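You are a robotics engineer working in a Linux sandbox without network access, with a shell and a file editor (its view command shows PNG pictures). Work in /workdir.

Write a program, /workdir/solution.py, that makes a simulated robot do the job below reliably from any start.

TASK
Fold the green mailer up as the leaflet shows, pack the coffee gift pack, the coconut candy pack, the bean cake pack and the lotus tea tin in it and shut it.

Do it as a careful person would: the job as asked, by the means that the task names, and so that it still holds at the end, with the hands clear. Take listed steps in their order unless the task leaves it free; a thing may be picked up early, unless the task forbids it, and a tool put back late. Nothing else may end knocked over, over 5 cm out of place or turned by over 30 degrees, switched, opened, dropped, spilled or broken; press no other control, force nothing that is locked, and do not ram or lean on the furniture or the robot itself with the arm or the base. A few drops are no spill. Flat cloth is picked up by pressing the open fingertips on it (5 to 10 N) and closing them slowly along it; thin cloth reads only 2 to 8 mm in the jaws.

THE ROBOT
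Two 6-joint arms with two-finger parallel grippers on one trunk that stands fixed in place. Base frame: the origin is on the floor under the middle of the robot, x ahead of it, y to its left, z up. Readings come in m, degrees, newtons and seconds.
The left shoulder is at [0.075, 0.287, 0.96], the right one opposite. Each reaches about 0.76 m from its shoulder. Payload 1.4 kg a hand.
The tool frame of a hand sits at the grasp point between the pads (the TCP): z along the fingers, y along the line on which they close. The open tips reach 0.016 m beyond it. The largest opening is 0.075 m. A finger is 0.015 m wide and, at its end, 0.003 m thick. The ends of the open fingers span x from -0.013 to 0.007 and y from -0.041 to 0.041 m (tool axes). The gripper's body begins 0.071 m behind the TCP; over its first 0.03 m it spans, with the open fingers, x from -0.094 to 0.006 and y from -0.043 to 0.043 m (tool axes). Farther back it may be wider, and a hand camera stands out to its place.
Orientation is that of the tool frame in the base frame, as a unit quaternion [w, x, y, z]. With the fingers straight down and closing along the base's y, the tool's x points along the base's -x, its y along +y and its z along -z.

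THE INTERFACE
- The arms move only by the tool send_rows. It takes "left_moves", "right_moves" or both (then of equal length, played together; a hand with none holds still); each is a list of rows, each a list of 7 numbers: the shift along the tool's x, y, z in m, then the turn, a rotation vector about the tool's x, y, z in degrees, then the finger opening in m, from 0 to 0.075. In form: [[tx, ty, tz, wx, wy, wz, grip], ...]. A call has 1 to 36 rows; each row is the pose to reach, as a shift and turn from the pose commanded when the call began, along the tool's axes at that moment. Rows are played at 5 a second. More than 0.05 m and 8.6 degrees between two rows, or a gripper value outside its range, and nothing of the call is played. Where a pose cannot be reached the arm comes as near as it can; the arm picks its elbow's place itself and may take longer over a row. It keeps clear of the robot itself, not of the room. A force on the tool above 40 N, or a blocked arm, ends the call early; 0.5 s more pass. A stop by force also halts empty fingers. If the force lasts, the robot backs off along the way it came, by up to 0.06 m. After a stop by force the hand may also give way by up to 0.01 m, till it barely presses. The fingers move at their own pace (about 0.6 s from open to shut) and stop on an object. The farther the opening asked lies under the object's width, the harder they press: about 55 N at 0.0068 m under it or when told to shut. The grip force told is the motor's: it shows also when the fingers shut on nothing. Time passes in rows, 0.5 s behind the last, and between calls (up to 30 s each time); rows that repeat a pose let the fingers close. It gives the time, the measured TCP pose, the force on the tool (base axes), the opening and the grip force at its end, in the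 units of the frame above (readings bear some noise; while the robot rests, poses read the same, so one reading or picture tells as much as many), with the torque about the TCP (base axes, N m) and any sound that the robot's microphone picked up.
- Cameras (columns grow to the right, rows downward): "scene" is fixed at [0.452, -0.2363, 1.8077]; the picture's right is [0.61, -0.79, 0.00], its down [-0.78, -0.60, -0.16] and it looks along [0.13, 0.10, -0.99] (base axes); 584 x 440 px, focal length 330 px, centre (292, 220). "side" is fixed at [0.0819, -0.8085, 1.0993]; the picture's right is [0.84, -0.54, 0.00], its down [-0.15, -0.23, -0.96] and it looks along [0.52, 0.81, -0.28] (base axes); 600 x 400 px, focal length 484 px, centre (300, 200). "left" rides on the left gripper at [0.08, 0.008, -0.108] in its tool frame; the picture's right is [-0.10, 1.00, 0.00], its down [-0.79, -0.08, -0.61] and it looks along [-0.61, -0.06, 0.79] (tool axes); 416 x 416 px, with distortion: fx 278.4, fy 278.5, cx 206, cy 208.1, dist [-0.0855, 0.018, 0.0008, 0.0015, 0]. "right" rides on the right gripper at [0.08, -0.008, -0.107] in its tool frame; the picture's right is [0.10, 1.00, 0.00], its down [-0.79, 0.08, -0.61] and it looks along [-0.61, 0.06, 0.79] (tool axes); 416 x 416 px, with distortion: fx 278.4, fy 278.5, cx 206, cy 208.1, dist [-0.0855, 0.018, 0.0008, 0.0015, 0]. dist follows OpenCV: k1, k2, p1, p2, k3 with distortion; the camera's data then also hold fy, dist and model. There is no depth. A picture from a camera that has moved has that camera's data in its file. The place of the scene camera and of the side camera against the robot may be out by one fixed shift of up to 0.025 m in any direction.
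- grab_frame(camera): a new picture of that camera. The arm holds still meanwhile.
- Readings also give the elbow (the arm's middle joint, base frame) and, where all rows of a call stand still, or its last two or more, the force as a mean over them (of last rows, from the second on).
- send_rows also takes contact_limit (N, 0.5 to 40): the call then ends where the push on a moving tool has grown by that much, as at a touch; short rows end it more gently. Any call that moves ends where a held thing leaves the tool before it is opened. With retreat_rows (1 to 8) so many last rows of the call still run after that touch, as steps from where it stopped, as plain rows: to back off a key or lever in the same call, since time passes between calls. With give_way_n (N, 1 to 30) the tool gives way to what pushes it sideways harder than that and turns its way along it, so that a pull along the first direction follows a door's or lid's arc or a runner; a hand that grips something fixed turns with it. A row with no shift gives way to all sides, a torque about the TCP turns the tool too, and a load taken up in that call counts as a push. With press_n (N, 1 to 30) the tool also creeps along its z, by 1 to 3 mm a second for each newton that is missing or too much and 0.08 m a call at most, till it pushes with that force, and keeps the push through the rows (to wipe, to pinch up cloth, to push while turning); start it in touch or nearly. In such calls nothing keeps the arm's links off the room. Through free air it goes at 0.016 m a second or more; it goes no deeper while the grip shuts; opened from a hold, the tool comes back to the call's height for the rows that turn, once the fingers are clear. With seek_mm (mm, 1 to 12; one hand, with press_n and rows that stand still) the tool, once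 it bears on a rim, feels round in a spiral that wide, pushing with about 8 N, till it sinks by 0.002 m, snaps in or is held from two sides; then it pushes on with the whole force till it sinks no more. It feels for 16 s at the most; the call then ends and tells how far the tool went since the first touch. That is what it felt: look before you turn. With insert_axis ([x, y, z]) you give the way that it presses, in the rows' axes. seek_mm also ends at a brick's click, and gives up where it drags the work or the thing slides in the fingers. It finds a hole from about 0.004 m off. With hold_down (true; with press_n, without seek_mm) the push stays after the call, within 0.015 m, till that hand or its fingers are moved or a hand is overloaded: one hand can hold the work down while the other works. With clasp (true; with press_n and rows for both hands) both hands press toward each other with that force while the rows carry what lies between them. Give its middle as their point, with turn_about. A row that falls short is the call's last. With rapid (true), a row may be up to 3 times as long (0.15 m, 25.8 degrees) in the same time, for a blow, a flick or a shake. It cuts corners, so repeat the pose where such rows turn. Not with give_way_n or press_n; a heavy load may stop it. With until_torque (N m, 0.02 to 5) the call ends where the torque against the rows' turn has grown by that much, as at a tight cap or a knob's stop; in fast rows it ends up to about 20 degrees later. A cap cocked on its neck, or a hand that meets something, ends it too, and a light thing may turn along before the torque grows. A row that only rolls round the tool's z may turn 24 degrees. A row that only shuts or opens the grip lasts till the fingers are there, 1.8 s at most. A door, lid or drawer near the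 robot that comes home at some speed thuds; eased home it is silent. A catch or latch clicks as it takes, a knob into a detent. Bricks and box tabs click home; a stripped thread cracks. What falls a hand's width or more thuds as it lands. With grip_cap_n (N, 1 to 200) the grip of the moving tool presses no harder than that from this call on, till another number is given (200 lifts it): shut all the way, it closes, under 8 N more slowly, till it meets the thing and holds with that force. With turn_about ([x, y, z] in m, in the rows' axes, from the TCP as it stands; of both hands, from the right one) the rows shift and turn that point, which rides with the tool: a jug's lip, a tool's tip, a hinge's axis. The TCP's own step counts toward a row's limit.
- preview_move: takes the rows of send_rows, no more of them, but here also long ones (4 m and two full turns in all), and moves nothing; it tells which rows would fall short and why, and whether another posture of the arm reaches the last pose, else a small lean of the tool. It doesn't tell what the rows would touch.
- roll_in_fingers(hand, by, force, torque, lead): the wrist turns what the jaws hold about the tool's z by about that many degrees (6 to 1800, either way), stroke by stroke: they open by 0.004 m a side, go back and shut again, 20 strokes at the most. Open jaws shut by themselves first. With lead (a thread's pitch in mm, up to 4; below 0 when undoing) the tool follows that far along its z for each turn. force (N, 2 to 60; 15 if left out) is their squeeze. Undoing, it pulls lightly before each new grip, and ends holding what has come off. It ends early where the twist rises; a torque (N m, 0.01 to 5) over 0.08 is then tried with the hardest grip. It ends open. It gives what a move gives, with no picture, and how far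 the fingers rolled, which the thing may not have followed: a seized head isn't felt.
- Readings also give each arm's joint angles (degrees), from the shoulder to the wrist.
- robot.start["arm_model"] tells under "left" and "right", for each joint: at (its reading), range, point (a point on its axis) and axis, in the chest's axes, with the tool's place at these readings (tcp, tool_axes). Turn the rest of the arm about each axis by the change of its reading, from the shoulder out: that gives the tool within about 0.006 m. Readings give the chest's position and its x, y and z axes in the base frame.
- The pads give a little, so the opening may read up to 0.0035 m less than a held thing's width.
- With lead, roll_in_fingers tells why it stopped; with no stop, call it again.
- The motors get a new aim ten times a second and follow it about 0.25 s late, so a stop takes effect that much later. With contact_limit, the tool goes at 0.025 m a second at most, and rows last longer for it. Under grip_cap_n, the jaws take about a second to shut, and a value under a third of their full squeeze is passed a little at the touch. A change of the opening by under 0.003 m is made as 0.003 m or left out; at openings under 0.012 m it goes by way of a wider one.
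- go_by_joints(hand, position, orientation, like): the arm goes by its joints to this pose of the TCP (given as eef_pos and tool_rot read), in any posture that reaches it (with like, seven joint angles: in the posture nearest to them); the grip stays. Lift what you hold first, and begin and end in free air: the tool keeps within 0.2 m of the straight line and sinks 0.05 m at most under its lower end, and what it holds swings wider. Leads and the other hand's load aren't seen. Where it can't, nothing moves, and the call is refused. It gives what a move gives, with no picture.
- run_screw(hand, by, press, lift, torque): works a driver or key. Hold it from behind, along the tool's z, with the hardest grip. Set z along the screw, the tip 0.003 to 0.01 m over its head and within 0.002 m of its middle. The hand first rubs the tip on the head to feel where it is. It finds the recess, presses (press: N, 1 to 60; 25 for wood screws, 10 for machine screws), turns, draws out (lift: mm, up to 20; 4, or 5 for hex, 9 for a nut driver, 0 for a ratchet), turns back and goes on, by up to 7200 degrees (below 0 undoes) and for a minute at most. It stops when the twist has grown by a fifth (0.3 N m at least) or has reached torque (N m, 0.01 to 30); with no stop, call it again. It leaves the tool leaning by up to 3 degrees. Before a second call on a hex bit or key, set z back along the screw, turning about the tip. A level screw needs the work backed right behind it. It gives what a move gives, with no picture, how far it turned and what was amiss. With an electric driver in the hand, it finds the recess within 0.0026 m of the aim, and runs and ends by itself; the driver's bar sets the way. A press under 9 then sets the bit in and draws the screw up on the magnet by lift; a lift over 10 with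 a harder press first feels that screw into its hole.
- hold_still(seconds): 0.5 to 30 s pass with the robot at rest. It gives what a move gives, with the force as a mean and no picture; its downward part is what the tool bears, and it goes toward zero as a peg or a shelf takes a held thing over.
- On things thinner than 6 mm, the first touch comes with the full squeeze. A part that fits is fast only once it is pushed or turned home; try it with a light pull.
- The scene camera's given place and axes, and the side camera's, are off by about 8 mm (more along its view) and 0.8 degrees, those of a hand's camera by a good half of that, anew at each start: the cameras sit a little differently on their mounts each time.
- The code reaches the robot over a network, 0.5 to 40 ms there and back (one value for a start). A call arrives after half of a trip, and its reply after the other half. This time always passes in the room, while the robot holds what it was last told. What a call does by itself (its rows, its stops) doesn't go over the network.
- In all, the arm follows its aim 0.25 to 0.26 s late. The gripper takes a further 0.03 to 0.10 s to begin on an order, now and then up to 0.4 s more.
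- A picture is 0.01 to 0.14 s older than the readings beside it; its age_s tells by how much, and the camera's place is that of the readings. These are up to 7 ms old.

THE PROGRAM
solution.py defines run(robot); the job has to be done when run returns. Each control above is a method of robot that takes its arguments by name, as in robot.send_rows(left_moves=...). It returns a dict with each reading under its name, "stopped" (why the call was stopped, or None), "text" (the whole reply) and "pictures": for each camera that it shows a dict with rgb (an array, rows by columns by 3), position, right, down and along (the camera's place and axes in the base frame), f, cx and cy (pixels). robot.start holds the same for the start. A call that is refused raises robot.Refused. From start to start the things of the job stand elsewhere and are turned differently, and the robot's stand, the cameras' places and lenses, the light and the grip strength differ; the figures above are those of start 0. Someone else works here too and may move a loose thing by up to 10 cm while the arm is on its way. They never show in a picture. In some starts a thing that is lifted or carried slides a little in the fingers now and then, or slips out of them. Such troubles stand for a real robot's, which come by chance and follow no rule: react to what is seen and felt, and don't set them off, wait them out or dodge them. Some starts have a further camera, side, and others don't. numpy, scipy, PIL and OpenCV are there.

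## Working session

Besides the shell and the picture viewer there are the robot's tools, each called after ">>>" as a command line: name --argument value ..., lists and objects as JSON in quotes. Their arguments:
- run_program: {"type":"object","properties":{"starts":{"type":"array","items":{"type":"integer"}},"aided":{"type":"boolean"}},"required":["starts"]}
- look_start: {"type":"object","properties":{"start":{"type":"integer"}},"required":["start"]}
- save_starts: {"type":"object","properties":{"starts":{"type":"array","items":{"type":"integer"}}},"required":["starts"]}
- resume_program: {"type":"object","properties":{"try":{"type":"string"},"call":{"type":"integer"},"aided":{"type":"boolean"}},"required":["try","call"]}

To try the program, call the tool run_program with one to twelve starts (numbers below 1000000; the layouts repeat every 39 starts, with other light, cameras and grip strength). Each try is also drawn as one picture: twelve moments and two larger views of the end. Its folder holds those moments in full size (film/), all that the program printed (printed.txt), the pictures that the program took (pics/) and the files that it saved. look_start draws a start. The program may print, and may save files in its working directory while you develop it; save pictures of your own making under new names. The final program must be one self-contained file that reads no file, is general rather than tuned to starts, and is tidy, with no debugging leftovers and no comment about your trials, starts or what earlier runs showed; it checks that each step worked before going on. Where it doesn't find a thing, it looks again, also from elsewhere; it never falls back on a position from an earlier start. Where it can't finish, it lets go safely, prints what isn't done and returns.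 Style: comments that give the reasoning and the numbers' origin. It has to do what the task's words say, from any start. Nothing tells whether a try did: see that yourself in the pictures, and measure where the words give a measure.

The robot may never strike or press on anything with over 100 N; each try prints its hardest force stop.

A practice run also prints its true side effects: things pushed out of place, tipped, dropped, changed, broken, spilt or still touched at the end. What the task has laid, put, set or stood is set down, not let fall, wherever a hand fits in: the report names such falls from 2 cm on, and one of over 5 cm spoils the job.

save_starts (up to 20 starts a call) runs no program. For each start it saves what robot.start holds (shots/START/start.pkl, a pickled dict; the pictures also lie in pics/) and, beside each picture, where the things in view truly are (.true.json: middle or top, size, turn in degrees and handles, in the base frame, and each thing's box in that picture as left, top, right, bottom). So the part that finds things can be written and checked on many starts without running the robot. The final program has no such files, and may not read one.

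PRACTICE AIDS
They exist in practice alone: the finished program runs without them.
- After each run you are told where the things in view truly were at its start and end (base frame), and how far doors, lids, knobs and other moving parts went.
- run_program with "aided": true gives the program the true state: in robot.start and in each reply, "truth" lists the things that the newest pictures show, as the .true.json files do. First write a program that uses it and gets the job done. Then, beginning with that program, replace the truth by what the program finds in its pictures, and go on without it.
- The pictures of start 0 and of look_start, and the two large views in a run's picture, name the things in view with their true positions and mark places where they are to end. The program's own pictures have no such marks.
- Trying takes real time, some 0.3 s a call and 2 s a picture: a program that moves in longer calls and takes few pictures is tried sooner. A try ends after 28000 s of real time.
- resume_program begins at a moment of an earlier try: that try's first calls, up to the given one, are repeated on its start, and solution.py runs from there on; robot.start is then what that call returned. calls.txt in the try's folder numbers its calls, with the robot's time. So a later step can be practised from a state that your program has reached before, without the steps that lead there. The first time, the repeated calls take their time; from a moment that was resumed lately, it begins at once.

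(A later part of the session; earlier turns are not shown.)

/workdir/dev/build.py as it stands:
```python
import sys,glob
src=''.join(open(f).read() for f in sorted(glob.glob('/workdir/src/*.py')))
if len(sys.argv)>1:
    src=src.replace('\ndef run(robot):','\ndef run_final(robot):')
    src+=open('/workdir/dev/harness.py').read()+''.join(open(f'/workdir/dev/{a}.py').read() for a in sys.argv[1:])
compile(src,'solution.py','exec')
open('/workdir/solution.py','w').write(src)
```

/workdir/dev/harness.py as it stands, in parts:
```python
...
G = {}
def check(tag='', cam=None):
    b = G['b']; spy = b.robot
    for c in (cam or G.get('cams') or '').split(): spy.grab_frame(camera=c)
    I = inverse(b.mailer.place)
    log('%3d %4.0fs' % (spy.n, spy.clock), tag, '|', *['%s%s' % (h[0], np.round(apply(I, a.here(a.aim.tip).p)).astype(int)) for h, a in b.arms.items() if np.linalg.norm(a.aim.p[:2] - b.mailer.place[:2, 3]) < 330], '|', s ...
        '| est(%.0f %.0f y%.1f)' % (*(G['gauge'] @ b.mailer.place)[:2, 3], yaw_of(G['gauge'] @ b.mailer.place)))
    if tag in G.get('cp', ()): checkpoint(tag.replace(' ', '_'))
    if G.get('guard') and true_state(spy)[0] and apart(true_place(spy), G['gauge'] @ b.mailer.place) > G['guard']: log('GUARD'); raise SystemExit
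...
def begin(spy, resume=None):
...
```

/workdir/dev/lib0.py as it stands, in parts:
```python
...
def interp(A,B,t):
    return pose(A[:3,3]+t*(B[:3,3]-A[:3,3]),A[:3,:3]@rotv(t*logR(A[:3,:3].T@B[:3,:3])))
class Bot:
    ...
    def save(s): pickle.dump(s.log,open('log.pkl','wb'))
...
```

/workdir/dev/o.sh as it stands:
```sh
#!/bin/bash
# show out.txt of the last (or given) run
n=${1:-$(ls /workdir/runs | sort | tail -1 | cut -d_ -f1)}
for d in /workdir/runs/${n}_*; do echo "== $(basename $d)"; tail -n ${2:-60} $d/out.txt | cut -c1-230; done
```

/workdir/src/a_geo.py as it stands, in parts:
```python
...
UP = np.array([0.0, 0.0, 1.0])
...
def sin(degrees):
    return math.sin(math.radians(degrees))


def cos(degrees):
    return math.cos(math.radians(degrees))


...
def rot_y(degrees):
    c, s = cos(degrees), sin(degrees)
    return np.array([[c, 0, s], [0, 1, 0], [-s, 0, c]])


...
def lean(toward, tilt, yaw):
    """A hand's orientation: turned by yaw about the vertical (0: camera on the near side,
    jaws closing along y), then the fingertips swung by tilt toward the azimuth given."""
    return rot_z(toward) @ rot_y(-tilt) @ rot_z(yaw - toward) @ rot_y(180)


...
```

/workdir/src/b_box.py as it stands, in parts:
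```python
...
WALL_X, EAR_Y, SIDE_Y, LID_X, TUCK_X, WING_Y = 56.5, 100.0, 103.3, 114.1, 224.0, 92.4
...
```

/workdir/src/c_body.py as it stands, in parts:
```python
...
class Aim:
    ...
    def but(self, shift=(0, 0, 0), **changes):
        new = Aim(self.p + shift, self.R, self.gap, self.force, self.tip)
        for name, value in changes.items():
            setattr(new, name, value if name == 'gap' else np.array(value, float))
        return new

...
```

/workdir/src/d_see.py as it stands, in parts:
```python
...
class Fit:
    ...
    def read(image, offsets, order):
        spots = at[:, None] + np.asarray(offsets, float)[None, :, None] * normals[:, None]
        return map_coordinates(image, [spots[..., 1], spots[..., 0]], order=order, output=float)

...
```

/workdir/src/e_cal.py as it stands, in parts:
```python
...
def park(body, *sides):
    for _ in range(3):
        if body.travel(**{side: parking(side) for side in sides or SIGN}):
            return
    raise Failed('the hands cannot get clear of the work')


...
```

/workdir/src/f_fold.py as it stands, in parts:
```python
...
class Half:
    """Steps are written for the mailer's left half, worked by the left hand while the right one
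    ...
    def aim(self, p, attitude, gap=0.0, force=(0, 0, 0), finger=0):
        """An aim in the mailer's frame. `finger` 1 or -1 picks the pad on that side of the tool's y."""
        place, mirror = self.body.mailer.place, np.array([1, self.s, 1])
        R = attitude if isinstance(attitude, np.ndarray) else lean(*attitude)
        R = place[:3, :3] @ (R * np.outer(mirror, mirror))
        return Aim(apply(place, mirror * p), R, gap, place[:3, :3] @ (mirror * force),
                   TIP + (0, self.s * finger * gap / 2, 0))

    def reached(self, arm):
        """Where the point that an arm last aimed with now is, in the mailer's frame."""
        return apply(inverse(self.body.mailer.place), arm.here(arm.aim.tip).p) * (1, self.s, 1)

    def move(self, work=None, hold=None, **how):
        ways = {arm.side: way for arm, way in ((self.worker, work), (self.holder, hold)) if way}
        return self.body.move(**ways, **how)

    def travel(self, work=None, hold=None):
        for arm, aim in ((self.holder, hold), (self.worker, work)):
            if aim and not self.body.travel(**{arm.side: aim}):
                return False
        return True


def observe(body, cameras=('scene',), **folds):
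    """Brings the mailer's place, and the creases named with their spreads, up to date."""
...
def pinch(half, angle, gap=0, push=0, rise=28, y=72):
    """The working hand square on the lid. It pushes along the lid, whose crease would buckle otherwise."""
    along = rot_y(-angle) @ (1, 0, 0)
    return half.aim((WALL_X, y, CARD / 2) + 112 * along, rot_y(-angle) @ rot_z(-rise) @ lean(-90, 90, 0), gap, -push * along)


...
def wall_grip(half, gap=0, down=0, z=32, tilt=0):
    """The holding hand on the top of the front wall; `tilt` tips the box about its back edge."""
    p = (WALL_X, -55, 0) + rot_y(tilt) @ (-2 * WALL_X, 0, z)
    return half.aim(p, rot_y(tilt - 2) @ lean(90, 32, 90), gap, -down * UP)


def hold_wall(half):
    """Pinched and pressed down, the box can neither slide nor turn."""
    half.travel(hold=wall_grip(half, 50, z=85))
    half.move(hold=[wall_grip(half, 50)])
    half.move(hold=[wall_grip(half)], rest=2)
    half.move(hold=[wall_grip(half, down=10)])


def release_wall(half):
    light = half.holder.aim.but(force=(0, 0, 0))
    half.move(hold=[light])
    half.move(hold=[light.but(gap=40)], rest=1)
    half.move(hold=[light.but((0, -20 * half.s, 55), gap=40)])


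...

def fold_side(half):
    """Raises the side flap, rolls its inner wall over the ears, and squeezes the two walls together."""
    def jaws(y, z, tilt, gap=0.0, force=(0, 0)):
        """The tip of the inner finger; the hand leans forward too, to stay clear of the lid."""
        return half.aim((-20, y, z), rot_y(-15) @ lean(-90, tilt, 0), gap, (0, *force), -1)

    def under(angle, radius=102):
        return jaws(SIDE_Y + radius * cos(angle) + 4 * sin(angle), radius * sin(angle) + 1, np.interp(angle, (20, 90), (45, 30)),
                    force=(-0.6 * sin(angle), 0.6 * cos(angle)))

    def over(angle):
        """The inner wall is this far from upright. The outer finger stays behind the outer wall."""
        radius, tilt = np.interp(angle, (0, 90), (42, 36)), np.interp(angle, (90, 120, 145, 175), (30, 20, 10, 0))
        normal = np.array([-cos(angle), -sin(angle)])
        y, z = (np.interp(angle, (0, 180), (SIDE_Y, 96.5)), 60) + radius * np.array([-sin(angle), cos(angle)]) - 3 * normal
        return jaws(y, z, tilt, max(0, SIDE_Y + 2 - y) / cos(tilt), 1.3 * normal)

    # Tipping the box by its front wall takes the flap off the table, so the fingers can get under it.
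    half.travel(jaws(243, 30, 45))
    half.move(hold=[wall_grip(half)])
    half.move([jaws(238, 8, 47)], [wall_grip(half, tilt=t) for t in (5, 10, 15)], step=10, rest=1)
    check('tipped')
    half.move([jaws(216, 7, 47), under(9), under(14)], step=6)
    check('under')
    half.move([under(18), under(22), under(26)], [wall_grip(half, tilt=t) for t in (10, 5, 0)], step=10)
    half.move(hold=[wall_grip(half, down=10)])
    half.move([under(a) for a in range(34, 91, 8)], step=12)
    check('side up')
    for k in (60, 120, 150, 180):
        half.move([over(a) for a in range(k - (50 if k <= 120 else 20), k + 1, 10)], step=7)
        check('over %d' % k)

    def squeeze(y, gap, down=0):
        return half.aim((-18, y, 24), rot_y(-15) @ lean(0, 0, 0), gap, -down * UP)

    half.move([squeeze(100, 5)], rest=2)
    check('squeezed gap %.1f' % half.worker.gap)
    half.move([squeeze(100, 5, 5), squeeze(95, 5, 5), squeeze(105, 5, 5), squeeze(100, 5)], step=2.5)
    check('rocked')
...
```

```bash
cd /workdir && python3 - <<'E'
s=open('src/f_fold.py').read()
a=s.index("    def over(angle):");b=s.index("    # Tipping the box by its front wall")
s=s[:a]+'''    def over(angle):
        """The inner wall is this far from upright. The outer finger stays behind the outer wall. The inner one
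        starts near the creases and strokes away from them, which bends the narrow top before the inner wall."""
        radius, tilt = np.interp(angle, (0, 90, 180), (14, 20, 40)), np.interp(angle, (90, 120, 145, 175), (30, 20, 10, 0))
        top = min(angle, 90)
        along, normal = np.array([-sin(angle), cos(angle)]), np.array([-cos(angle), -sin(angle)])
        y, z = (SIDE_Y - 6.8 * sin(top), 59.3 + 6.8 * cos(top)) + radius * along - 2.5 * normal
        return jaws(y, z, tilt, max(0, SIDE_Y + 2 - y) / cos(tilt), (normal + 0.4 * along) * min(110, 4 * angle) / (radius + 5))

'''+s[b:]
s=s.replace('''    for k in (60, 120, 150, 180):
        half.move([over(a) for a in range(k - (50 if k <= 120 else 20), k + 1, 10)], step=7)
''','''    half.move([over(0)], step=7)
    for k in (30, 60, 90, 120, 150, 180):
        half.move([over(a) for a in range(k - 20, k + 1, 10)], step=7, rest=1)
''')
open('src/f_fold.py','w').write(s)
E
python3 dev/build.py x9
```

```text
(no output)
```

>>> resume_program --try "051_start17" --call 164 --aided true

```text
start 17: the program ran to its end; ended at 359 s after 80 calls; force stops 0; side effects: none; picture: runs/059_start17/film.png
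truly, at the start (base frame, m): green mailer middle [0.363, -0.196, 0.721], turned -57.0 degrees; coffee gift pack middle [0.345, 0.175, 0.731], turned -81.0 degrees; green mailer inside top [0.366, -0.194, 0.723], turned -57.0 degrees; coconut candy pack middle [0.327, -0.423, 0.729], turned -106.0 degrees; bean cake pack middle [0.475, 0.179, 0.729], turned -120.0 degrees; lotus tea tin middle [0.443, -0.467, 0.73], turned 9.0 degrees; green mailer left inner wall middle [0.255, -0.032, 0.721], turned to 0.0 degrees (shut 90.0, open 0.0); green mailer left wall top middle [0.272, -0.058, 0.721], turned to 0.0 degrees (shut 90.0, open 0.0); green mailer left outer wall middle [0.29, -0.086, 0.721], turned to -0.0 degrees (shut 90.0, open 0.0); green mailer left back ear middle [0.365, -0.046, 0.721], turned to 0.0 degrees (shut 90.0, open 0.0); green mailer right front ear middle [0.361, -0.347, 0.721], turned to -0.0 degrees (shut 90.0, open 0.0); green mailer front wall middle [0.292, -0.243, 0.721], turned to 0.0 degrees (shut 90.0, open 0.0); green mailer left front ear middle [0.224, -0.138, 0.721], turned to -0.0 degrees (shut 90.0, open 0.0); green mailer right outer wall middle [0.436, -0.307, 0.721], turned to -0.0 degrees (shut 90.0, open 0.0); green mailer left lid wing middle [0.443, -0.008, 0.721], turned to 0.0 degrees (shut 90.0, open 0.0); green mailer right wall top middle [0.453, -0.334, 0.721], turned to 0.0 degrees (shut 90.0, open 0.0)
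truly, at the end (base frame, m): green mailer middle [0.412, -0.203, 0.721], turned -87.0 degrees; coffee gift pack middle [0.345, 0.175, 0.731], turned -81.0 degrees; green mailer inside top [0.416, -0.203, 0.723], turned -87.0 degrees; coconut candy pack middle [0.327, -0.423, 0.729], turned -106.0 degrees; bean cake pack middle [0.475, 0.179, 0.729], turned -120.0 degrees; lotus tea tin middle [0.443, -0.467, 0.73], turned 9.0 degrees; green mailer right inner wall middle [0.418, -0.329, 0.789], turned to 57.9 degrees (shut 90.0, open 0.0); green mailer right wall top middle [0.419, -0.349, 0.766], turned to 33.4 degrees (shut 90.0, open 0.0); green mailer right front ear middle [0.383, -0.306, 0.751], turned to 87.7 degrees (shut 90.0, open 0.0); green mailer right outer wall middle [0.418, -0.327, 0.742], turned to 44.4 degrees (shut 90.0, open 0.0); green mailer right lid wing middle [0.498, -0.312, 0.833], turned to 0.1 degrees (shut 90.0, open 0.0); green mailer right back ear middle [0.455, -0.303, 0.754], turned to 86.4 degrees (shut 90.0, open 0.0); green mailer front wall middle [0.353, -0.206, 0.75], turned to 85.0 degrees (shut 90.0, open 0.0); green mailer tuck flap middle [0.51, -0.199, 0.91], turned to -1.0 degrees (shut 90.0, open 0.0); green mailer lid middle [0.493, -0.199, 0.832], turned to 0.1 degrees (shut 90.0, open 0.0); table chilli sauce bottle middle [0.27, -0.85, 0.821], turned -160.0 degrees
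truly, parts that move: green mailer left inner wall turns from 90 (shut) to 0 (open) degrees: 0 at the start, 0 to 26.7 on the way, 13.1 at the end; green mailer left wall top turns from 90 (shut) to 0 (open) degrees: 0 at the start, 0 to 70.6 on the way, 50.3 at the end; green mailer left outer wall turns from 90 (shut) to 0 (open) degrees: -0 at the start, -0 to 90.6 on the way, 86.3 at the end; green mailer left back ear turns from 90 (shut) to 0 (open) degrees: 0 at the start, 0 to 101.4 on the way, 88.5 at the end; green mailer right front ear turns from 90 (shut) to 0 (open) degrees: -0 at the start, -0 to 95.8 on the way, 87.7 at the end; green mailer front wall turns from 90 (shut) to 0 (open) degrees: 0 at the start, 0 to 90.7 on the way, 85 at the end; green mailer left front ear turns from 90 (shut) to 0 (open) degrees: -0 at the start, -0 to 94.7 on the way, 89 at the end; green mailer right outer wall turns from 90 (shut) to 0 (open) degrees: -0 at the start, -0 to 90.6 on the way, 44.4 at the end
```

```bash
cd /workdir && dev/o.sh "" 60
```

```text
== 059_start17
172  282s tipped | l[-44  55  61] r[ -19 -239    7] | lfe=87 front=87 lbe=84 back=75 box(400 -154 16 y0 t15) | est(396 -152 y0.3)
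174  284s under | l[-47  61  59] r[ -17 -211   23] | ri=4 lfe=87 front=91 rt=4 ro=7 lbe=84 rfe=88 back=75 box(399 -146 15 y0 t13) | est(396 -152 y0.3)
178  291s side up | l[-56  55  32] r[ -19 -108  103] | ri=6 lfe=87 rt=7 front=88 rfe=89 ro=82 lbe=84 rbe=87 box(400 -150 0 y0 t0) | est(396 -152 y0.3)
181  294s over 30 | l[-56  55  32] r[-21 -89  81] | ri=11 rt=25 lfe=87 rfe=93 front=88 ro=91 rbe=92 lbe=84 box(400 -150 0 y0 t0) | est(396 -152 y0.3)
183  295s over 60 | l[-56  55  32] r[-22 -75  78] | rt=48 ri=12 lfe=87 rfe=94 ro=91 front=88 rbe=95 lbe=84 box(400 -150 0 y0 t0) | est(396 -152 y0.3)
185  296s over 90 | l[-56  55  32] r[-21 -72  78] | rt=52 ri=11 lfe=87 rfe=96 ro=91 front=88 rbe=96 lbe=84 box(400 -150 0 y0 t0) | est(396 -152 y0.3)
187  298s over 120 | l[-56  55  32] r[-19 -67  74] | rt=60 ri=12 lfe=87 rfe=96 ro=91 front=88 rbe=98 lbe=84 box(400 -150 0 y0 t0) | est(396 -152 y0.3)
189  299s over 150 | l[-56  55  32] r[-18 -72  65] | rt=67 ri=21 lfe=87 rfe=95 ro=91 front=88 rbe=101 lbe=84 box(400 -150 0 y0 t0) | est(396 -152 y0.3)
191  300s over 180 | l[-56  55  32] r[-17 -91  58] | rt=54 ri=76 rfe=89 lfe=87 ro=89 front=88 rbe=91 lbe=84 box(400 -150 0 y0 t0) | est(396 -152 y0.3)
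193  302s squeezed gap 9.0 | l[-56  55  32] r[-15 -97  61] | rt=44 ri=99 lfe=87 rfe=90 ro=90 front=88 rbe=92 lbe=84 box(400 -150 0 y0 t0) | est(396 -152 y0.3)
195  304s rocked | l[-56  55  32] r[-15 -95  61] | rt=39 ri=108 lfe=87 rfe=90 ro=90 front=88 rbe=92 lbe=84 box(400 -149 0 y0 t0) | est(396 -152 y0.3)
198  307s side | l[-56  55  32] r[-19 -98  79] | ri=64 lfe=87 rt=35 rfe=88 front=88 ro=61 rbe=86 lbe=84 box(400 -150 0 y0 t0) | est(396 -152 y0.3)
210  325s tipped | l[-20 238   8] r[-45 -55  61] | rfe=88 front=88 ro=44 ri=58 rt=34 rbe=86 back=76 box(400 -149 16 y0 t15) | est(396 -152 y0.3)
212  327s under | l[-12 211  23] r[-46 -62  59] | li=4 rfe=88 lt=5 front=90 ro=44 ri=58 rt=34 lo=6 rbe=86 lfe=87 box(400 -157 15 y-1 t13) | est(396 -152 y0.3)
216  334s side up | l[-20 108 103] r[-57 -59  32] | li=6 rfe=88 lt=7 front=89 ro=44 ri=58 lfe=89 lo=82 rt=34 rbe=86 box(396 -154 1 y-2 t0) | est(396 -152 y0.3)
219  336s over 30 | l[-19  86  86] r[-57 -59  32] | li=12 lt=25 rfe=88 lfe=91 front=89 lo=90 ro=44 ri=58 lbe=92 rt=34 box(396 -154 0 y-2 t0) | est(396 -152 y0.3)
221  338s over 60 | l[-20  72  82] r[-57 -59  32] | li=12 lt=45 rfe=88 lfe=91 lo=90 front=89 lbe=94 ro=44 ri=58 rt=34 box(396 -154 0 y-2 t0) | est(396 -152 y0.3)
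223  339s over 90 | l[-21  69  82] r[-57 -59  32] | li=10 lt=50 rfe=88 lfe=92 lo=90 front=89 lbe=95 ro=44 ri=58 rt=34 box(396 -154 0 y-2 t0) | est(396 -152 y0.3)
225  340s over 120 | l[-19  63  78] r[-57 -59  32] | li=11 lt=59 rfe=88 lfe=94 lo=91 front=89 lbe=97 ro=44 ri=58 rt=34 box(396 -154 0 y-2 t0) | est(396 -152 y0.3)
227  342s over 150 | l[-15  70  69] r[-57 -59  32] | lt=64 li=19 rfe=88 lfe=95 lo=91 front=89 lbe=99 ro=44 ri=58 rt=34 box(396 -154 0 y-2 t0) | est(396 -152 y0.3)
229  343s over 180 | l[-13  85  65] r[-57 -59  32] | lt=68 li=27 rfe=88 lfe=95 lo=91 front=88 lbe=100 ro=44 ri=58 rt=34 box(396 -154 0 y-2 t0) | est(396 -152 y0.3)
231  344s squeezed gap 5.8 | l[-12  91  66] r[-57 -59  32] | lt=69 li=20 rfe=88 lfe=94 lo=91 front=89 lbe=100 ro=44 ri=58 rt=34 box(396 -154 0 y-2 t0) | est(396 -152 y0.3)
233  347s rocked | l[-13  91  66] r[-57 -59  32] | lt=71 li=18 rfe=88 lfe=94 lo=91 front=88 lbe=101 ro=44 ri=58 rt=34 box(396 -154 0 y-2 t0) | est(396 -152 y0.3)
236  350s side | l[-18 102  79] r[-57 -59  32] | lt=49 li=13 rfe=88 lfe=89 lo=88 front=89 ro=44 ri=58 lbe=89 rt=34 box(396 -154 1 y-2 t0) | est(396 -152 y0.3)
244  359s sides | r[-169 -270  230] | ri=58 rt=33 rfe=88 ro=44 rbe=86 front=85 tf=-1 box(412 -203 0 y3 t0) | est(405 -196 y3.5)
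checkpoint sides call 244
end: calls 244 pics 29 clock 358.6 real 174
```

```bash
cd /workdir && python3 - <<'E'
s=open('src/f_fold.py').read()
s=s.replace("(14, 20, 40)), np.interp","(24, 24, 40)), np.interp").replace("min(110, 4 * angle) / (radius + 5))","np.interp(angle, (0, 15, 90), (0, 170, 300)) / (radius + 5))")
open('src/f_fold.py','w').write(s)
E
cat > dev/x9.py <<'E'
def experiment(spy):
    b=begin(spy,'/workdir/runs/051_start17/state_ears.pkl')
    G.update(cams='scene side',cp=('side up',),guard=40)
    half=Half(b,'right');hold_wall(half);fold_side(half)
E
python3 dev/build.py x9
```

```text
(no output)
```

>>> resume_program --try "051_start17" --call 164 --aided true

```text
start 17: the program ran to its end; ended at 307 s after 46 calls; force stops 0; side effects: gift box front is still touched; gift box right inner is still touched; picture: runs/060_start17/film.png
truly, at the start (base frame, m): green mailer middle [0.363, -0.196, 0.721], turned -57.0 degrees; coffee gift pack middle [0.345, 0.175, 0.731], turned -81.0 degrees; green mailer inside top [0.366, -0.194, 0.723], turned -57.0 degrees; coconut candy pack middle [0.327, -0.423, 0.729], turned -106.0 degrees; bean cake pack middle [0.475, 0.179, 0.729], turned -120.0 degrees; lotus tea tin middle [0.443, -0.467, 0.73], turned 9.0 degrees; green mailer left inner wall middle [0.255, -0.032, 0.721], turned to 0.0 degrees (shut 90.0, open 0.0); green mailer left wall top middle [0.272, -0.058, 0.721], turned to 0.0 degrees (shut 90.0, open 0.0); green mailer left outer wall middle [0.29, -0.086, 0.721], turned to -0.0 degrees (shut 90.0, open 0.0); green mailer left back ear middle [0.365, -0.046, 0.721], turned to 0.0 degrees (shut 90.0, open 0.0); green mailer right front ear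 middle [0.361, -0.347, 0.721], turned to -0.0 degrees (shut 90.0, open 0.0); green mailer front wall middle [0.292, -0.243, 0.721], turned to 0.0 degrees (shut 90.0, open 0.0); green mailer left front ear middle [0.224, -0.138, 0.721], turned to -0.0 degrees (shut 90.0, open 0.0); green mailer right outer wall middle [0.436, -0.307, 0.721], turned to -0.0 degrees (shut 90.0, open 0.0); green mailer left lid wing middle [0.443, -0.008, 0.721], turned to 0.0 degrees (shut 90.0, open 0.0); green mailer right wall top middle [0.453, -0.334, 0.721], turned to 0.0 degrees (shut 90.0, open 0.0)
truly, at the end (base frame, m): green mailer middle [0.4, -0.15, 0.721], turned -90.0 degrees; coffee gift pack middle [0.345, 0.175, 0.731], turned -81.0 degrees; green mailer inside top [0.404, -0.15, 0.723], turned -90.0 degrees; coconut candy pack middle [0.327, -0.423, 0.729], turned -106.0 degrees; bean cake pack middle [0.475, 0.179, 0.729], turned -120.0 degrees; lotus tea tin middle [0.443, -0.467, 0.73], turned 9.0 degrees; green mailer right inner wall middle [0.401, -0.248, 0.789], turned to 54.1 degrees (shut 90.0, open 0.0); green mailer left front ear middle [0.367, -0.049, 0.75], turned to 87.3 degrees (shut 90.0, open 0.0); green mailer right wall top middle [0.401, -0.276, 0.778], turned to 42.9 degrees (shut 90.0, open 0.0); green mailer right front ear middle [0.368, -0.251, 0.75], turned to 87.9 degrees (shut 90.0, open 0.0); green mailer front wall middle [0.342, -0.15, 0.75], turned to 88.0 degrees (shut 90.0, open 0.0); green mailer right outer wall middle [0.401, -0.265, 0.748], turned to 65.6 degrees (shut 90.0, open 0.0); green mailer right back ear middle [0.438, -0.251, 0.754], turned to 86.8 degrees (shut 90.0, open 0.0); green mailer left outer wall middle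 [0.399, -0.017, 0.722], turned to 0.2 degrees (shut 90.0, open 0.0); green mailer left back ear middle [0.437, -0.047, 0.754], turned to 83.7 degrees (shut 90.0, open 0.0); green mailer right lid wing middle [0.48, -0.263, 0.833], turned to 0.1 degrees (shut 90.0, open 0.0)
truly, parts that move: green mailer left inner wall turns from 90 (shut) to 0 (open) degrees: 0 at the start, 0 to 0 on the way, -0 at the end; green mailer left wall top turns from 90 (shut) to 0 (open) degrees: 0 at the start, 0 to 0 on the way, -0 at the end; green mailer left outer wall turns from 90 (shut) to 0 (open) degrees: -0 at the start, -0 to 0.2 on the way, 0.2 at the end; green mailer left back ear turns from 90 (shut) to 0 (open) degrees: 0 at the start, 0 to 83.7 on the way, 83.7 at the end; green mailer right front ear turns from 90 (shut) to 0 (open) degrees: -0 at the start, -0 to 88.7 on the way, 87.9 at the end; green mailer front wall turns from 90 (shut) to 0 (open) degrees: 0 at the start, 0 to 91 on the way, 88 at the end; green mailer left front ear turns from 90 (shut) to 0 (open) degrees: -0 at the start, -0 to 87.3 on the way, 87.3 at the end; green mailer right outer wall turns from 90 (shut) to 0 (open) degrees: -0 at the start, -0 to 90.6 on the way, 65.6 at the end
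```

```bash
cd /workdir && dev/o.sh "" 60; ls runs/060*/pics/*side.png
```

```text
== 060_start17
173  282s tipped | l[-44  55  61] r[ -19 -239    7] | lfe=87 front=87 lbe=84 back=75 box(400 -154 16 y0 t15) | est(396 -152 y0.3)
176  284s under | l[-48  61  59] r[ -16 -210   23] | ri=4 lfe=87 front=91 rt=4 ro=8 lbe=84 rfe=88 back=75 box(398 -146 15 y0 t13) | est(396 -152 y0.3)
181  291s side up | l[-57  55  32] r[ -19 -108  103] | ri=6 lfe=87 rt=7 front=88 ro=82 lbe=84 rbe=87 box(400 -150 0 y0 t0) | est(396 -152 y0.3)
checkpoint side_up call 181
185  293s over 30 | l[-57  55  32] r[-24 -73  94] | ri=13 lfe=87 rt=30 front=88 ro=90 rbe=92 lbe=84 box(400 -150 1 y0 t0) | est(396 -152 y0.3)
188  295s over 60 | l[-57  55  32] r[-25 -58  87] | ri=10 rt=60 lfe=87 front=88 ro=90 rbe=98 lbe=84 box(400 -150 0 y0 t0) | est(396 -152 y0.3)
191  296s over 90 | l[-57  55  32] r[-25 -51  88] | ri=30 rt=66 lfe=87 front=88 ro=91 rbe=101 lbe=84 box(400 -150 0 y0 t0) | est(396 -152 y0.3)
194  298s over 120 | l[-56  55  32] r[-23 -48  81] | ri=48 rt=61 lfe=87 front=88 ro=91 rbe=99 lbe=84 box(400 -150 0 y0 t0) | est(396 -152 y0.3)
197  299s over 150 | l[-56  55  32] r[-23 -58  64] | rt=58 ri=74 lfe=87 ro=89 front=88 rbe=92 lbe=84 box(400 -150 0 y0 t0) | est(396 -152 y0.3)
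200  301s over 180 | l[-56  55  32] r[-21 -77  57] | rt=58 ri=80 lfe=87 ro=88 front=88 rbe=89 lbe=84 box(400 -150 0 y0 t0) | est(396 -152 y0.3)
203  302s squeezed gap 4.1 | l[-56  55  32] r[-20 -88  58] | rt=59 ri=80 lfe=87 ro=88 front=88 rbe=89 lbe=84 box(400 -150 0 y0 t0) | est(396 -152 y0.3)
206  304s rocked | l[-56  55  32] r[-20 -87  58] | rt=62 ri=79 lfe=87 ro=88 front=88 rbe=89 lbe=84 box(400 -150 0 y0 t0) | est(396 -152 y0.3)
210  307s side | l[-56  55  32] r[-20 -96  78] | ri=54 lfe=87 rt=43 front=88 ro=66 rbe=87 lbe=84 box(400 -150 0 y0 t0) | est(396 -152 y0.3)
end: calls 210 pics 24 clock 306.9 real 86
runs/060_start17/pics/204_side.png
runs/060_start17/pics/214_side.png
runs/060_start17/pics/217_side.png
runs/060_start17/pics/222_side.png
runs/060_start17/pics/226_side.png
runs/060_start17/pics/229_side.png
runs/060_start17/pics/232_side.png
runs/060_start17/pics/235_side.png
runs/060_start17/pics/238_side.png
runs/060_start17/pics/241_side.png
runs/060_start17/pics/244_side.png
runs/060_start17/pics/247_side.png
runs/060_start17/pics/251_side.png
```

```bash
cd /workdir && python3 - <<'E'
from PIL import Image
fs=['222','226','229','232','235','238','241','244','251']
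W=Image.new('RGB',(3*560,3*480))
for k,f in enumerate(fs):
    im=Image.open(f'runs/060_start17/pics/{f}_side.png').crop((230,180,370,300)).resize((560,480),Image.BICUBIC)
    W.paste(im,((k%3)*560,(k//3)*480))
W.save('v/m.png')
E
```

```text
(no output)
```

View /workdir/v/m.png

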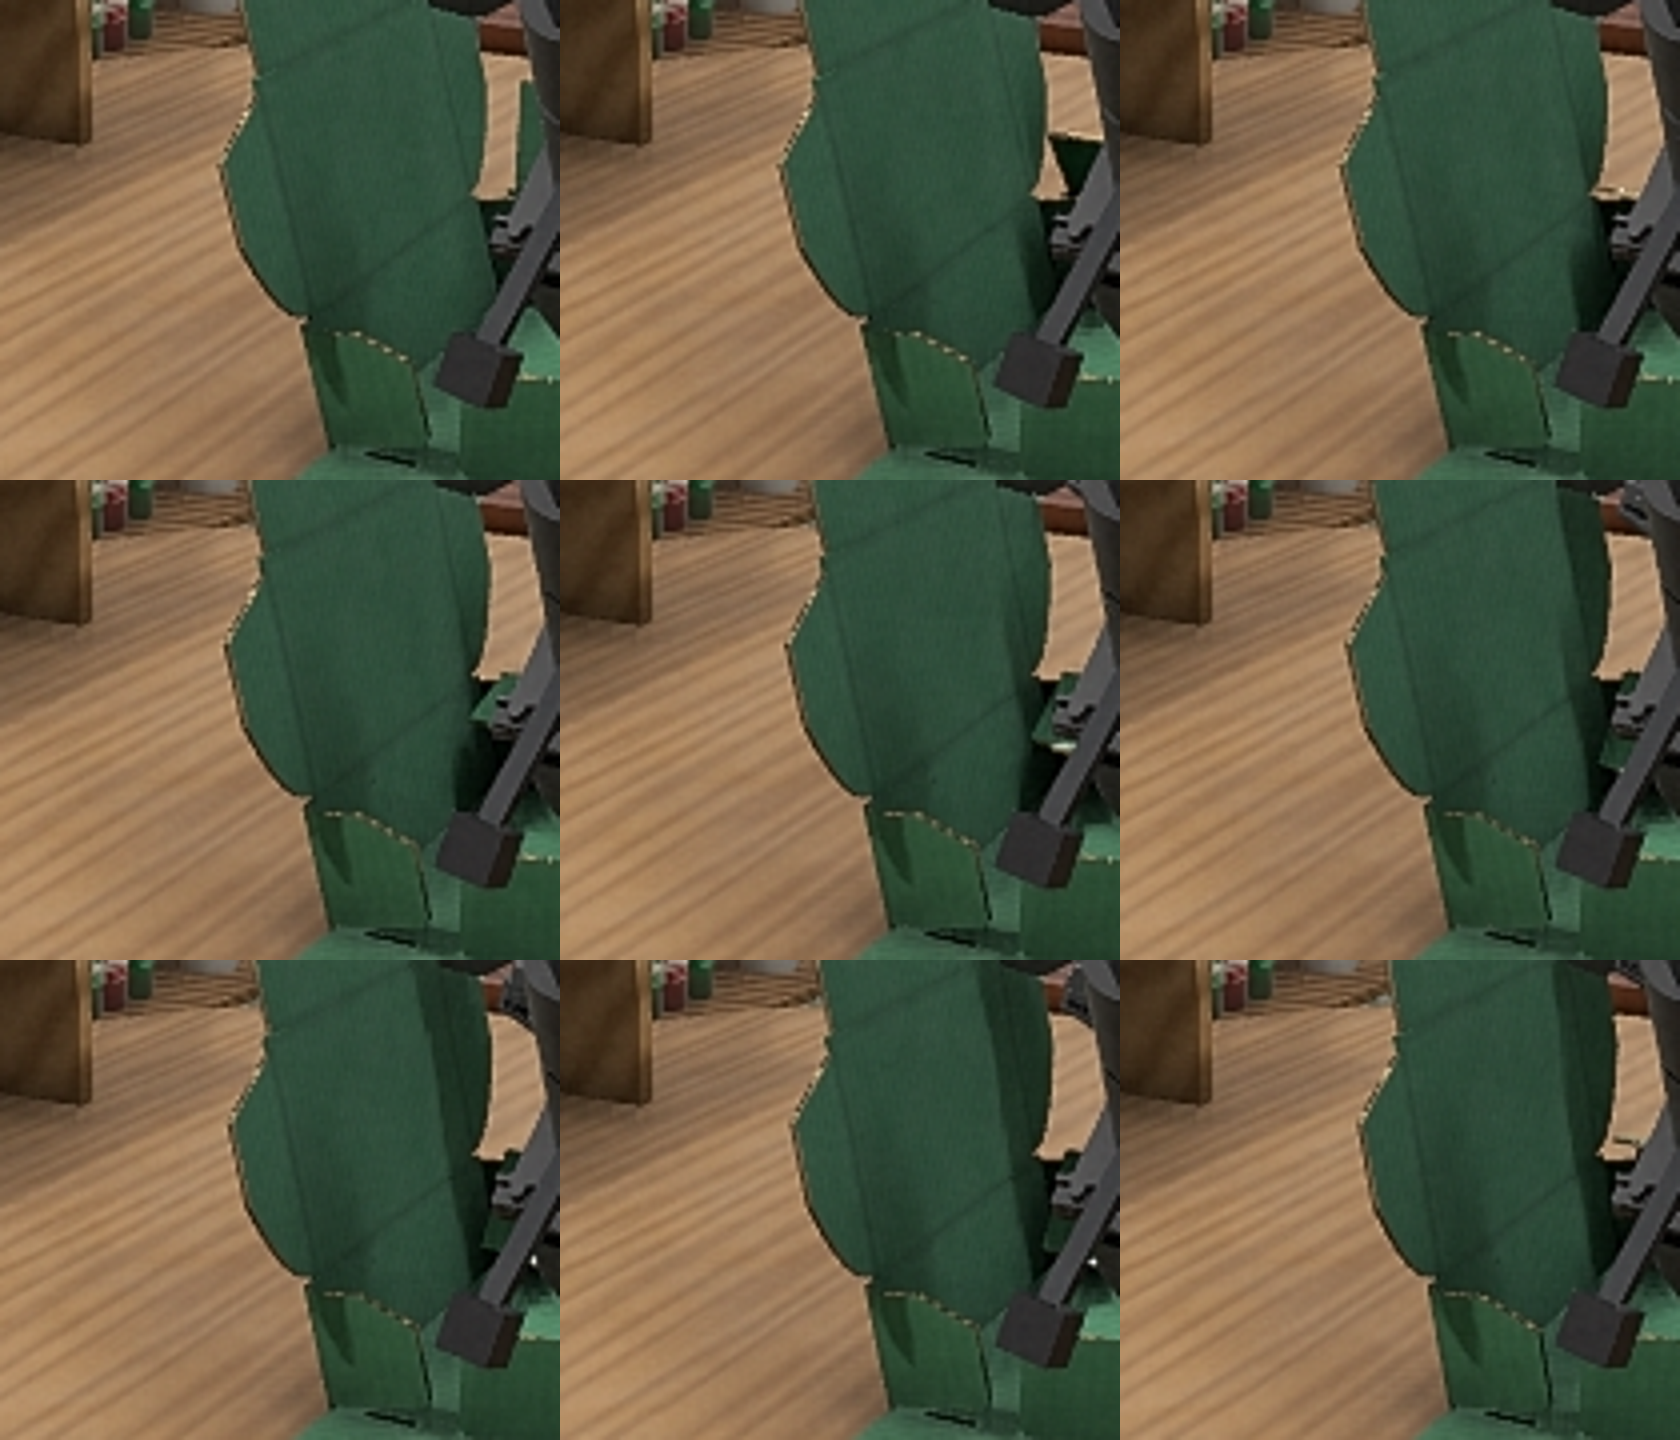

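```bash
cd /workdir && python3 - <<'E'
s=open('src/f_fold.py').read()
a=s.index("def fold_side(half):")
s=s[:a]+'''def fold_side(half, hold):
    """Raises the side flap, rolls its inner wall over the ears, and squeezes the two walls together.
    hold(tilt, down) is the aim of the other hand, which has the box in its jaws."""
    def jaws(y, z, tilt, gap=0.0, force=(0, 0)):
        """The tip of the inner finger; the hand leans forward too, to stay clear of the lid."""
        return half.aim((-20, y, z), rot_y(-15) @ lean(-90, tilt, 0), gap, (0, *force), -1)

    def under(angle, radius=102):
        return jaws(SIDE_Y + radius * cos(angle) + 4 * sin(angle), radius * sin(angle) + 1, np.interp(angle, (20, 90), (45, 30)),
                    force=(-0.6 * sin(angle), 0.6 * cos(angle)))

    def over(angle):
        """The inner wall is this far from upright. The outer finger stays behind the outer wall."""
        radius, tilt = np.interp(angle, (0, 90, 180), (42, 36, 40)), np.interp(angle, (90, 120, 145, 175), (30, 20, 10, 0))
        normal = np.array([-cos(angle), -sin(angle)])
        y, z = (np.interp(angle, (0, 180), (SIDE_Y, 96.5)), 60) + radius * np.array([-sin(angle), cos(angle)]) - 3 * normal
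        outside = SIDE_Y + np.interp(angle, (0, 40, 110, 160), (2, 12, 12, 2))
        return jaws(y, z, tilt, max(0, outside - y) / cos(tilt), np.interp(angle, (60, 120), (1.3, 2.5)) * normal * (angle < 100, 1))

    # Tipping the box takes the flap off the table, so the fingers can get under it.
    half.travel(jaws(243, 30, 45))
    half.move(hold=[hold(0, 0)])
    half.move([jaws(238, 8, 47)], [hold(t, 0) for t in (5, 10, 15)], step=10, rest=1)
    check('tipped')
    half.move([jaws(216, 7, 47), under(9), under(14)], step=6)
    check('under')
    half.move([under(18), under(22), under(26)], [hold(t, 0) for t in (10, 5, 0)], step=10)
    half.move(hold=[hold(0, 10)])
    half.move([under(a) for a in range(34, 91, 8)], step=12)
    check('side up')
    for k in (60, 120, 150, 180):
        half.move([over(a) for a in range(k - (50 if k <= 120 else 20), k + 1, 10)], step=7)
        check('over %d' % k)

    def squeeze(y, gap, down=0):
        return half.aim((-18, y, 24), rot_y(-15) @ lean(0, 0, 0), gap, -down * UP)

    half.move([squeeze(100, 5)], rest=2)
    check('squeezed gap %.1f' % half.worker.gap)
    half.move([squeeze(100, 5, 5), squeeze(95, 5, 5), squeeze(105, 5, 5), squeeze(100, 5)], step=2.5)
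    check('rocked')
    half.move([squeeze(100, 36)], rest=2)
    half.move([half.worker.aim.but((0, 0, 55))])
    half.body.mailer.folds.update({f'{half.side} {name}': 90 for name in ('outer', 'top', 'inner')})
    check('side')


def fold_sides(near, far):
    """The first side is folded while the far hand holds the lid upright: a back wall that leans
    lifts its ear into the way. After that the finished side keeps the wall up."""
    def by_lid(tilt, down, gap=0, y=72):
        return pinch(far, np.interp(tilt, (0, 5, 15), (90, 71, 60)), gap, down, rise=20, y=y)

    far.travel(by_lid(3, 0, 50, 165))
    far.move([by_lid(3, 0, 50)])
    far.move([by_lid(3, 0)], rest=2)
    far.body.mailer.folds['back'] = 88
    fold_side(near, by_lid)
    far.move([by_lid(0, 0), by_lid(1, 0), by_lid(1, 0, 50)], rest=1)
    far.move([by_lid(1, 0, 50, 165)])
    check('first side')
    hold_wall(far)
    fold_side(far, lambda tilt, down: wall_grip(far, 0, down, tilt=tilt))
    release_wall(far)
'''
open('src/f_fold.py','w').write(s)
E
cat > dev/x9.py <<'E'
def experiment(spy):
    b=begin(spy,'/workdir/runs/051_start17/state_ears.pkl')
    G.update(cams='scene',cp=('side up','first side','sides'),guard=40)
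    fold_sides(Half(b,'right'),Half(b,'left'))
    park(b);observe(b,front=5,back=5,lid=4);check('sides','scene side')
E
python3 dev/build.py x9
```

```text
(no output)
```

>>> resume_program --try "051_start17" --call 164 --aided true

```text
start 17: the program ran to its end; ended at 354 s after 68 calls; force stops 0; side effects: none; picture: runs/061_start17/film.png
truly, at the start (base frame, m): green mailer middle [0.363, -0.196, 0.721], turned -57.0 degrees; coffee gift pack middle [0.345, 0.175, 0.731], turned -81.0 degrees; green mailer inside top [0.366, -0.194, 0.723], turned -57.0 degrees; coconut candy pack middle [0.327, -0.423, 0.729], turned -106.0 degrees; bean cake pack middle [0.475, 0.179, 0.729], turned -120.0 degrees; lotus tea tin middle [0.443, -0.467, 0.73], turned 9.0 degrees; green mailer left inner wall middle [0.255, -0.032, 0.721], turned to 0.0 degrees (shut 90.0, open 0.0); green mailer left wall top middle [0.272, -0.058, 0.721], turned to 0.0 degrees (shut 90.0, open 0.0); green mailer left outer wall middle [0.29, -0.086, 0.721], turned to -0.0 degrees (shut 90.0, open 0.0); green mailer left back ear middle [0.365, -0.046, 0.721], turned to 0.0 degrees (shut 90.0, open 0.0); green mailer right front ear middle [0.361, -0.347, 0.721], turned to -0.0 degrees (shut 90.0, open 0.0); green mailer front wall middle [0.292, -0.243, 0.721], turned to 0.0 degrees (shut 90.0, open 0.0); green mailer left front ear middle [0.224, -0.138, 0.721], turned to -0.0 degrees (shut 90.0, open 0.0); green mailer right outer wall middle [0.436, -0.307, 0.721], turned to -0.0 degrees (shut 90.0, open 0.0); green mailer left lid wing middle [0.443, -0.008, 0.721], turned to 0.0 degrees (shut 90.0, open 0.0); green mailer right wall top middle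 [0.453, -0.334, 0.721], turned to 0.0 degrees (shut 90.0, open 0.0)
truly, at the end (base frame, m): green mailer middle [0.407, -0.15, 0.721], turned -90.0 degrees; coffee gift pack middle [0.345, 0.175, 0.731], turned -81.0 degrees; green mailer inside top [0.411, -0.15, 0.723], turned -90.0 degrees; coconut candy pack middle [0.327, -0.423, 0.729], turned -106.0 degrees; bean cake pack middle [0.475, 0.179, 0.729], turned -120.0 degrees; lotus tea tin middle [0.443, -0.467, 0.73], turned 9.0 degrees; green mailer right inner wall middle [0.408, -0.275, 0.789], turned to 35.5 degrees (shut 90.0, open 0.0); green mailer right wall top middle [0.408, -0.295, 0.765], turned to 54.4 degrees (shut 90.0, open 0.0); green mailer right front ear middle [0.372, -0.251, 0.752], turned to 87.8 degrees (shut 90.0, open 0.0); green mailer right outer wall middle [0.408, -0.275, 0.742], turned to 43.6 degrees (shut 90.0, open 0.0); green mailer right lid wing middle [0.482, -0.263, 0.834], turned to 0.1 degrees (shut 90.0, open 0.0); green mailer right back ear middle [0.444, -0.251, 0.753], turned to 86.7 degrees (shut 90.0, open 0.0); green mailer front wall middle [0.347, -0.15, 0.75], turned to 82.7 degrees (shut 90.0, open 0.0); table chilli sauce bottle middle [0.27, -0.85, 0.821], turned -160.0 degrees; green mailer tuck flap middle [0.494, -0.15, 0.912], turned to -0.7 degrees (shut 90.0, open 0.0); green mailer lid middle [0.482, -0.15, 0.833], turned to 0.5 degrees (shut 90.0, open 0.0)
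truly, parts that move: green mailer left inner wall turns from 90 (shut) to 0 (open) degrees: 0 at the start, 0 to 112.9 on the way, 63.4 at the end; green mailer left wall top turns from 90 (shut) to 0 (open) degrees: 0 at the start, 0 to 72.6 on the way, 37.8 at the end; green mailer left outer wall turns from 90 (shut) to 0 (open) degrees: -0 at the start, -0 to 90.4 on the way, 51 at the end; green mailer left back ear turns from 90 (shut) to 0 (open) degrees: 0 at the start, 0 to 97.2 on the way, 83.8 at the end; green mailer right front ear turns from 90 (shut) to 0 (open) degrees: -0 at the start, -0 to 90.1 on the way, 87.8 at the end; green mailer front wall turns from 90 (shut) to 0 (open) degrees: 0 at the start, 0 to 89 on the way, 82.7 at the end; green mailer left front ear turns from 90 (shut) to 0 (open) degrees: -0 at the start, -0 to 90.1 on the way, 87.3 at the end; green mailer right outer wall turns from 90 (shut) to 0 (open) degrees: -0 at the start, -0 to 90.4 on the way, 43.6 at the end
```

```bash
cd /workdir && dev/o.sh "" 60
```

```text
== 061_start17
171  282s tipped | l[112  72  99] r[ -20 -238    8] | lw=4 lbe=84 tf=-1 back=74 lfe=87 box(399 -153 14 y0 t14) | est(396 -152 y0.3)
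173  284s under | l[113  76  98] r[ -15 -214   22] | lw=4 ri=3 rt=4 lbe=84 ro=5 tf=-1 back=72 rfe=88 rbe=87 box(399 -147 13 y0 t13) | est(396 -152 y0.3)
177  291s side up | l[ 58  74 115] r[ -19 -109  103] | lw=4 ri=6 rt=7 rfe=88 lid=1 ro=81 lbe=84 rbe=89 tf=-1 box(400 -149 0 y0 t0) | est(396 -152 y0.3)
checkpoint side_up call 177
179  293s over 60 | l[ 58  74 115] r[-20 -68  83] | lw=4 rt=45 ri=13 rfe=90 ro=90 rbe=90 lid=1 lbe=84 tf=-1 box(400 -149 0 y0 t0) | est(396 -152 y0.3)
181  296s over 120 | l[ 58  74 115] r[-19 -62  47] | rfe=90 lw=4 rt=98 ro=90 ri=17 rbe=90 lid=1 lbe=84 front=86 box(400 -149 0 y0 t0) | est(396 -152 y0.3)
183  297s over 150 | l[ 58  74 115] r[-18 -71  32] | rfe=90 lw=4 ri=44 rt=99 ro=90 rbe=90 lid=1 lbe=84 front=86 box(400 -149 0 y0 t0) | est(396 -152 y0.3)
185  298s over 180 | l[ 59  74 115] r[-17 -84  28] | rfe=89 lw=4 ri=64 ro=89 rt=97 rbe=89 lid=1 lbe=84 front=86 box(400 -149 0 y0 t0) | est(396 -152 y0.3)
187  299s squeezed gap 18.8 | l[ 59  74 115] r[-17 -89  29] | rfe=89 lw=4 ri=65 ro=89 rt=96 rbe=89 lid=2 lbe=84 front=86 box(400 -149 1 y0 t0) | est(396 -152 y0.3)
189  302s rocked | l[ 59  74 115] r[-16 -91  28] | rfe=89 lw=3 ri=68 ro=89 rt=94 rbe=89 lid=1 lbe=84 front=86 box(401 -149 1 y0 t0) | est(396 -152 y0.3)
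192  304s side | l[ 59  74 115] r[-18 -97  79] | lw=3 ri=38 rt=61 rfe=88 ro=60 lid=2 rbe=87 lbe=84 tf=-1 box(401 -150 1 y0 t0) | est(396 -152 y0.3)
195  308s first side | l[ 64 165 112] r[-18 -97  80] | ri=38 rt=62 rfe=88 lw=5 ro=59 rbe=87 lbe=84 front=85 box(399 -152 0 y0 t0) | est(396 -152 y0.3)
checkpoint first_side call 195
203  322s tipped | l[-20 238   8] r[-44 -55  61] | rfe=88 front=87 ro=44 ri=36 rt=54 rbe=87 back=80 box(400 -150 16 y0 t16) | est(396 -152 y0.3)
205  325s under | l[-14 211  23] r[-46 -59  60] | li=4 rfe=88 front=89 lt=4 ro=44 ri=36 rt=54 lo=7 rbe=87 lfe=87 box(400 -156 16 y-1 t14) | est(396 -152 y0.3)
209  331s side up | l[-20 109 102] r[-56 -58  30] | li=6 rfe=88 lt=7 front=88 ro=44 ri=36 lfe=89 lo=82 rt=54 lw=5 box(398 -155 1 y-2 t0) | est(396 -152 y0.3)
checkpoint side_up call 209
211  333s over 60 | l[-18  67  88] r[-56 -58  30] | lt=42 li=13 rfe=88 lfe=90 lo=90 front=88 lbe=92 ro=44 ri=36 rt=54 box(398 -155 0 y-2 t0) | est(396 -152 y0.3)
213  335s over 120 | l[-18  59  51] r[-56 -58  30] | lt=73 lfe=90 li=39 lo=90 rfe=88 lbe=97 front=88 ro=44 ri=36 rt=54 box(398 -155 0 y-2 t0) | est(396 -152 y0.3)
215  337s over 150 | l[-16  71  34] r[-56 -58  30] | lfe=89 li=73 lt=71 lo=88 rfe=88 lbe=89 front=88 ro=44 ri=36 rt=54 box(398 -155 0 y-2 t0) | est(396 -152 y0.3)
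   !! 216 stopped stopped in row 3 (left hand): the held thing left the tool; the commanded pose is now the measured one
217  338s over 180 | l[-15  91  29] r[-55 -56  32] | lfe=90 li=110 lo=90 lt=68 rfe=88 lbe=90 front=88 ro=44 ri=36 rt=54 box(398 -155 1 y-2 t0) | est(396 -152 y0.3)
219  340s squeezed gap 8.7 | l[-15  97  28] r[-55 -57  32] | lfe=90 li=112 lo=90 lt=68 rfe=88 lbe=90 front=88 ro=44 ri=36 rt=54 box(398 -155 1 y-1 t0) | est(396 -152 y0.3)
221  342s rocked | l[-16  99  30] r[-54 -55  32] | lfe=90 li=113 lo=90 lt=67 rfe=88 lbe=90 front=89 ro=44 ri=36 rt=54 box(398 -153 2 y-1 t0) | est(396 -152 y0.3)
224  344s side | l[-20 101  77] r[-54 -56  32] | li=66 rfe=88 lt=39 lfe=87 front=88 lo=60 ro=44 lbe=84 ri=36 rt=54 box(398 -153 1 y-1 t0) | est(396 -152 y0.3)
232  354s sides | | ri=36 rt=54 rfe=88 ro=44 rbe=87 front=83 box(407 -150 0 y0 t0) | est(399 -114 y-0.5)
checkpoint sides call 232
end: calls 232 pics 24 clock 353.7 real 144
```

```bash
cd /workdir && python3 - <<'E'
s=open('src/f_fold.py').read()
s=s.replace("np.interp(angle, (0, 90, 180), (42, 36, 40)), np.interp(angle, (90, 120, 145, 175), (30, 20, 10, 0))","np.interp(angle, (0, 90, 140, 180), (42, 36, 42, 34)), np.interp(angle, (90, 120, 145, 175), (30, 20, 6, -12))")
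a=s.index("    def squeeze(y, gap, down=0):");b=s.index("    half.move([half.worker.aim.but((0, 0, 55))])")
s=s[:a]+'''    def squeeze(z, gap, tilt=0, down=0):
        return jaws(95, z, tilt, gap, (0, -down))

    half.move([squeeze(28, 8, -12)], rest=2)
    check('squeezed gap %.1f' % half.worker.gap)
    half.move([squeeze(28, 16, -6)], rest=2)
    check('eased gap %.1f' % half.worker.gap)
    half.move([squeeze(30, 0)], rest=4, options={'grip_cap_n': 10})
    check('light gap %.1f' % half.worker.gap)
    half.move([squeeze(25, 0, 0, 10), squeeze(20, 0, 0, 16)], step=2.5, rest=1)
    check('slid gap %.1f' % half.worker.gap)
    z = half.reached(half.worker)[2]
    half.move([squeeze(z, 0), squeeze(z, 36)], rest=2, options={'grip_cap_n': 200})
'''+s[b:]
s=s.replace("check('side up')","check('%s up' % half.side)").replace("check('over %d' % k)","check('%s over %d' % (half.side, k))")
open('src/f_fold.py','w').write(s)
E
cat > dev/x9.py <<'E'
def experiment(spy):
    b=begin(spy,'/workdir/runs/051_start17/state_ears.pkl')
    G.update(cams='scene',cp=('right over 120','left over 120','first side','sides'),guard=40)
    fold_sides(Half(b,'right'),Half(b,'left'))
    park(b);observe(b,front=5,back=5,lid=4);check('sides','scene side')
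E
python3 dev/build.py x9
```

```text
(no output)
```

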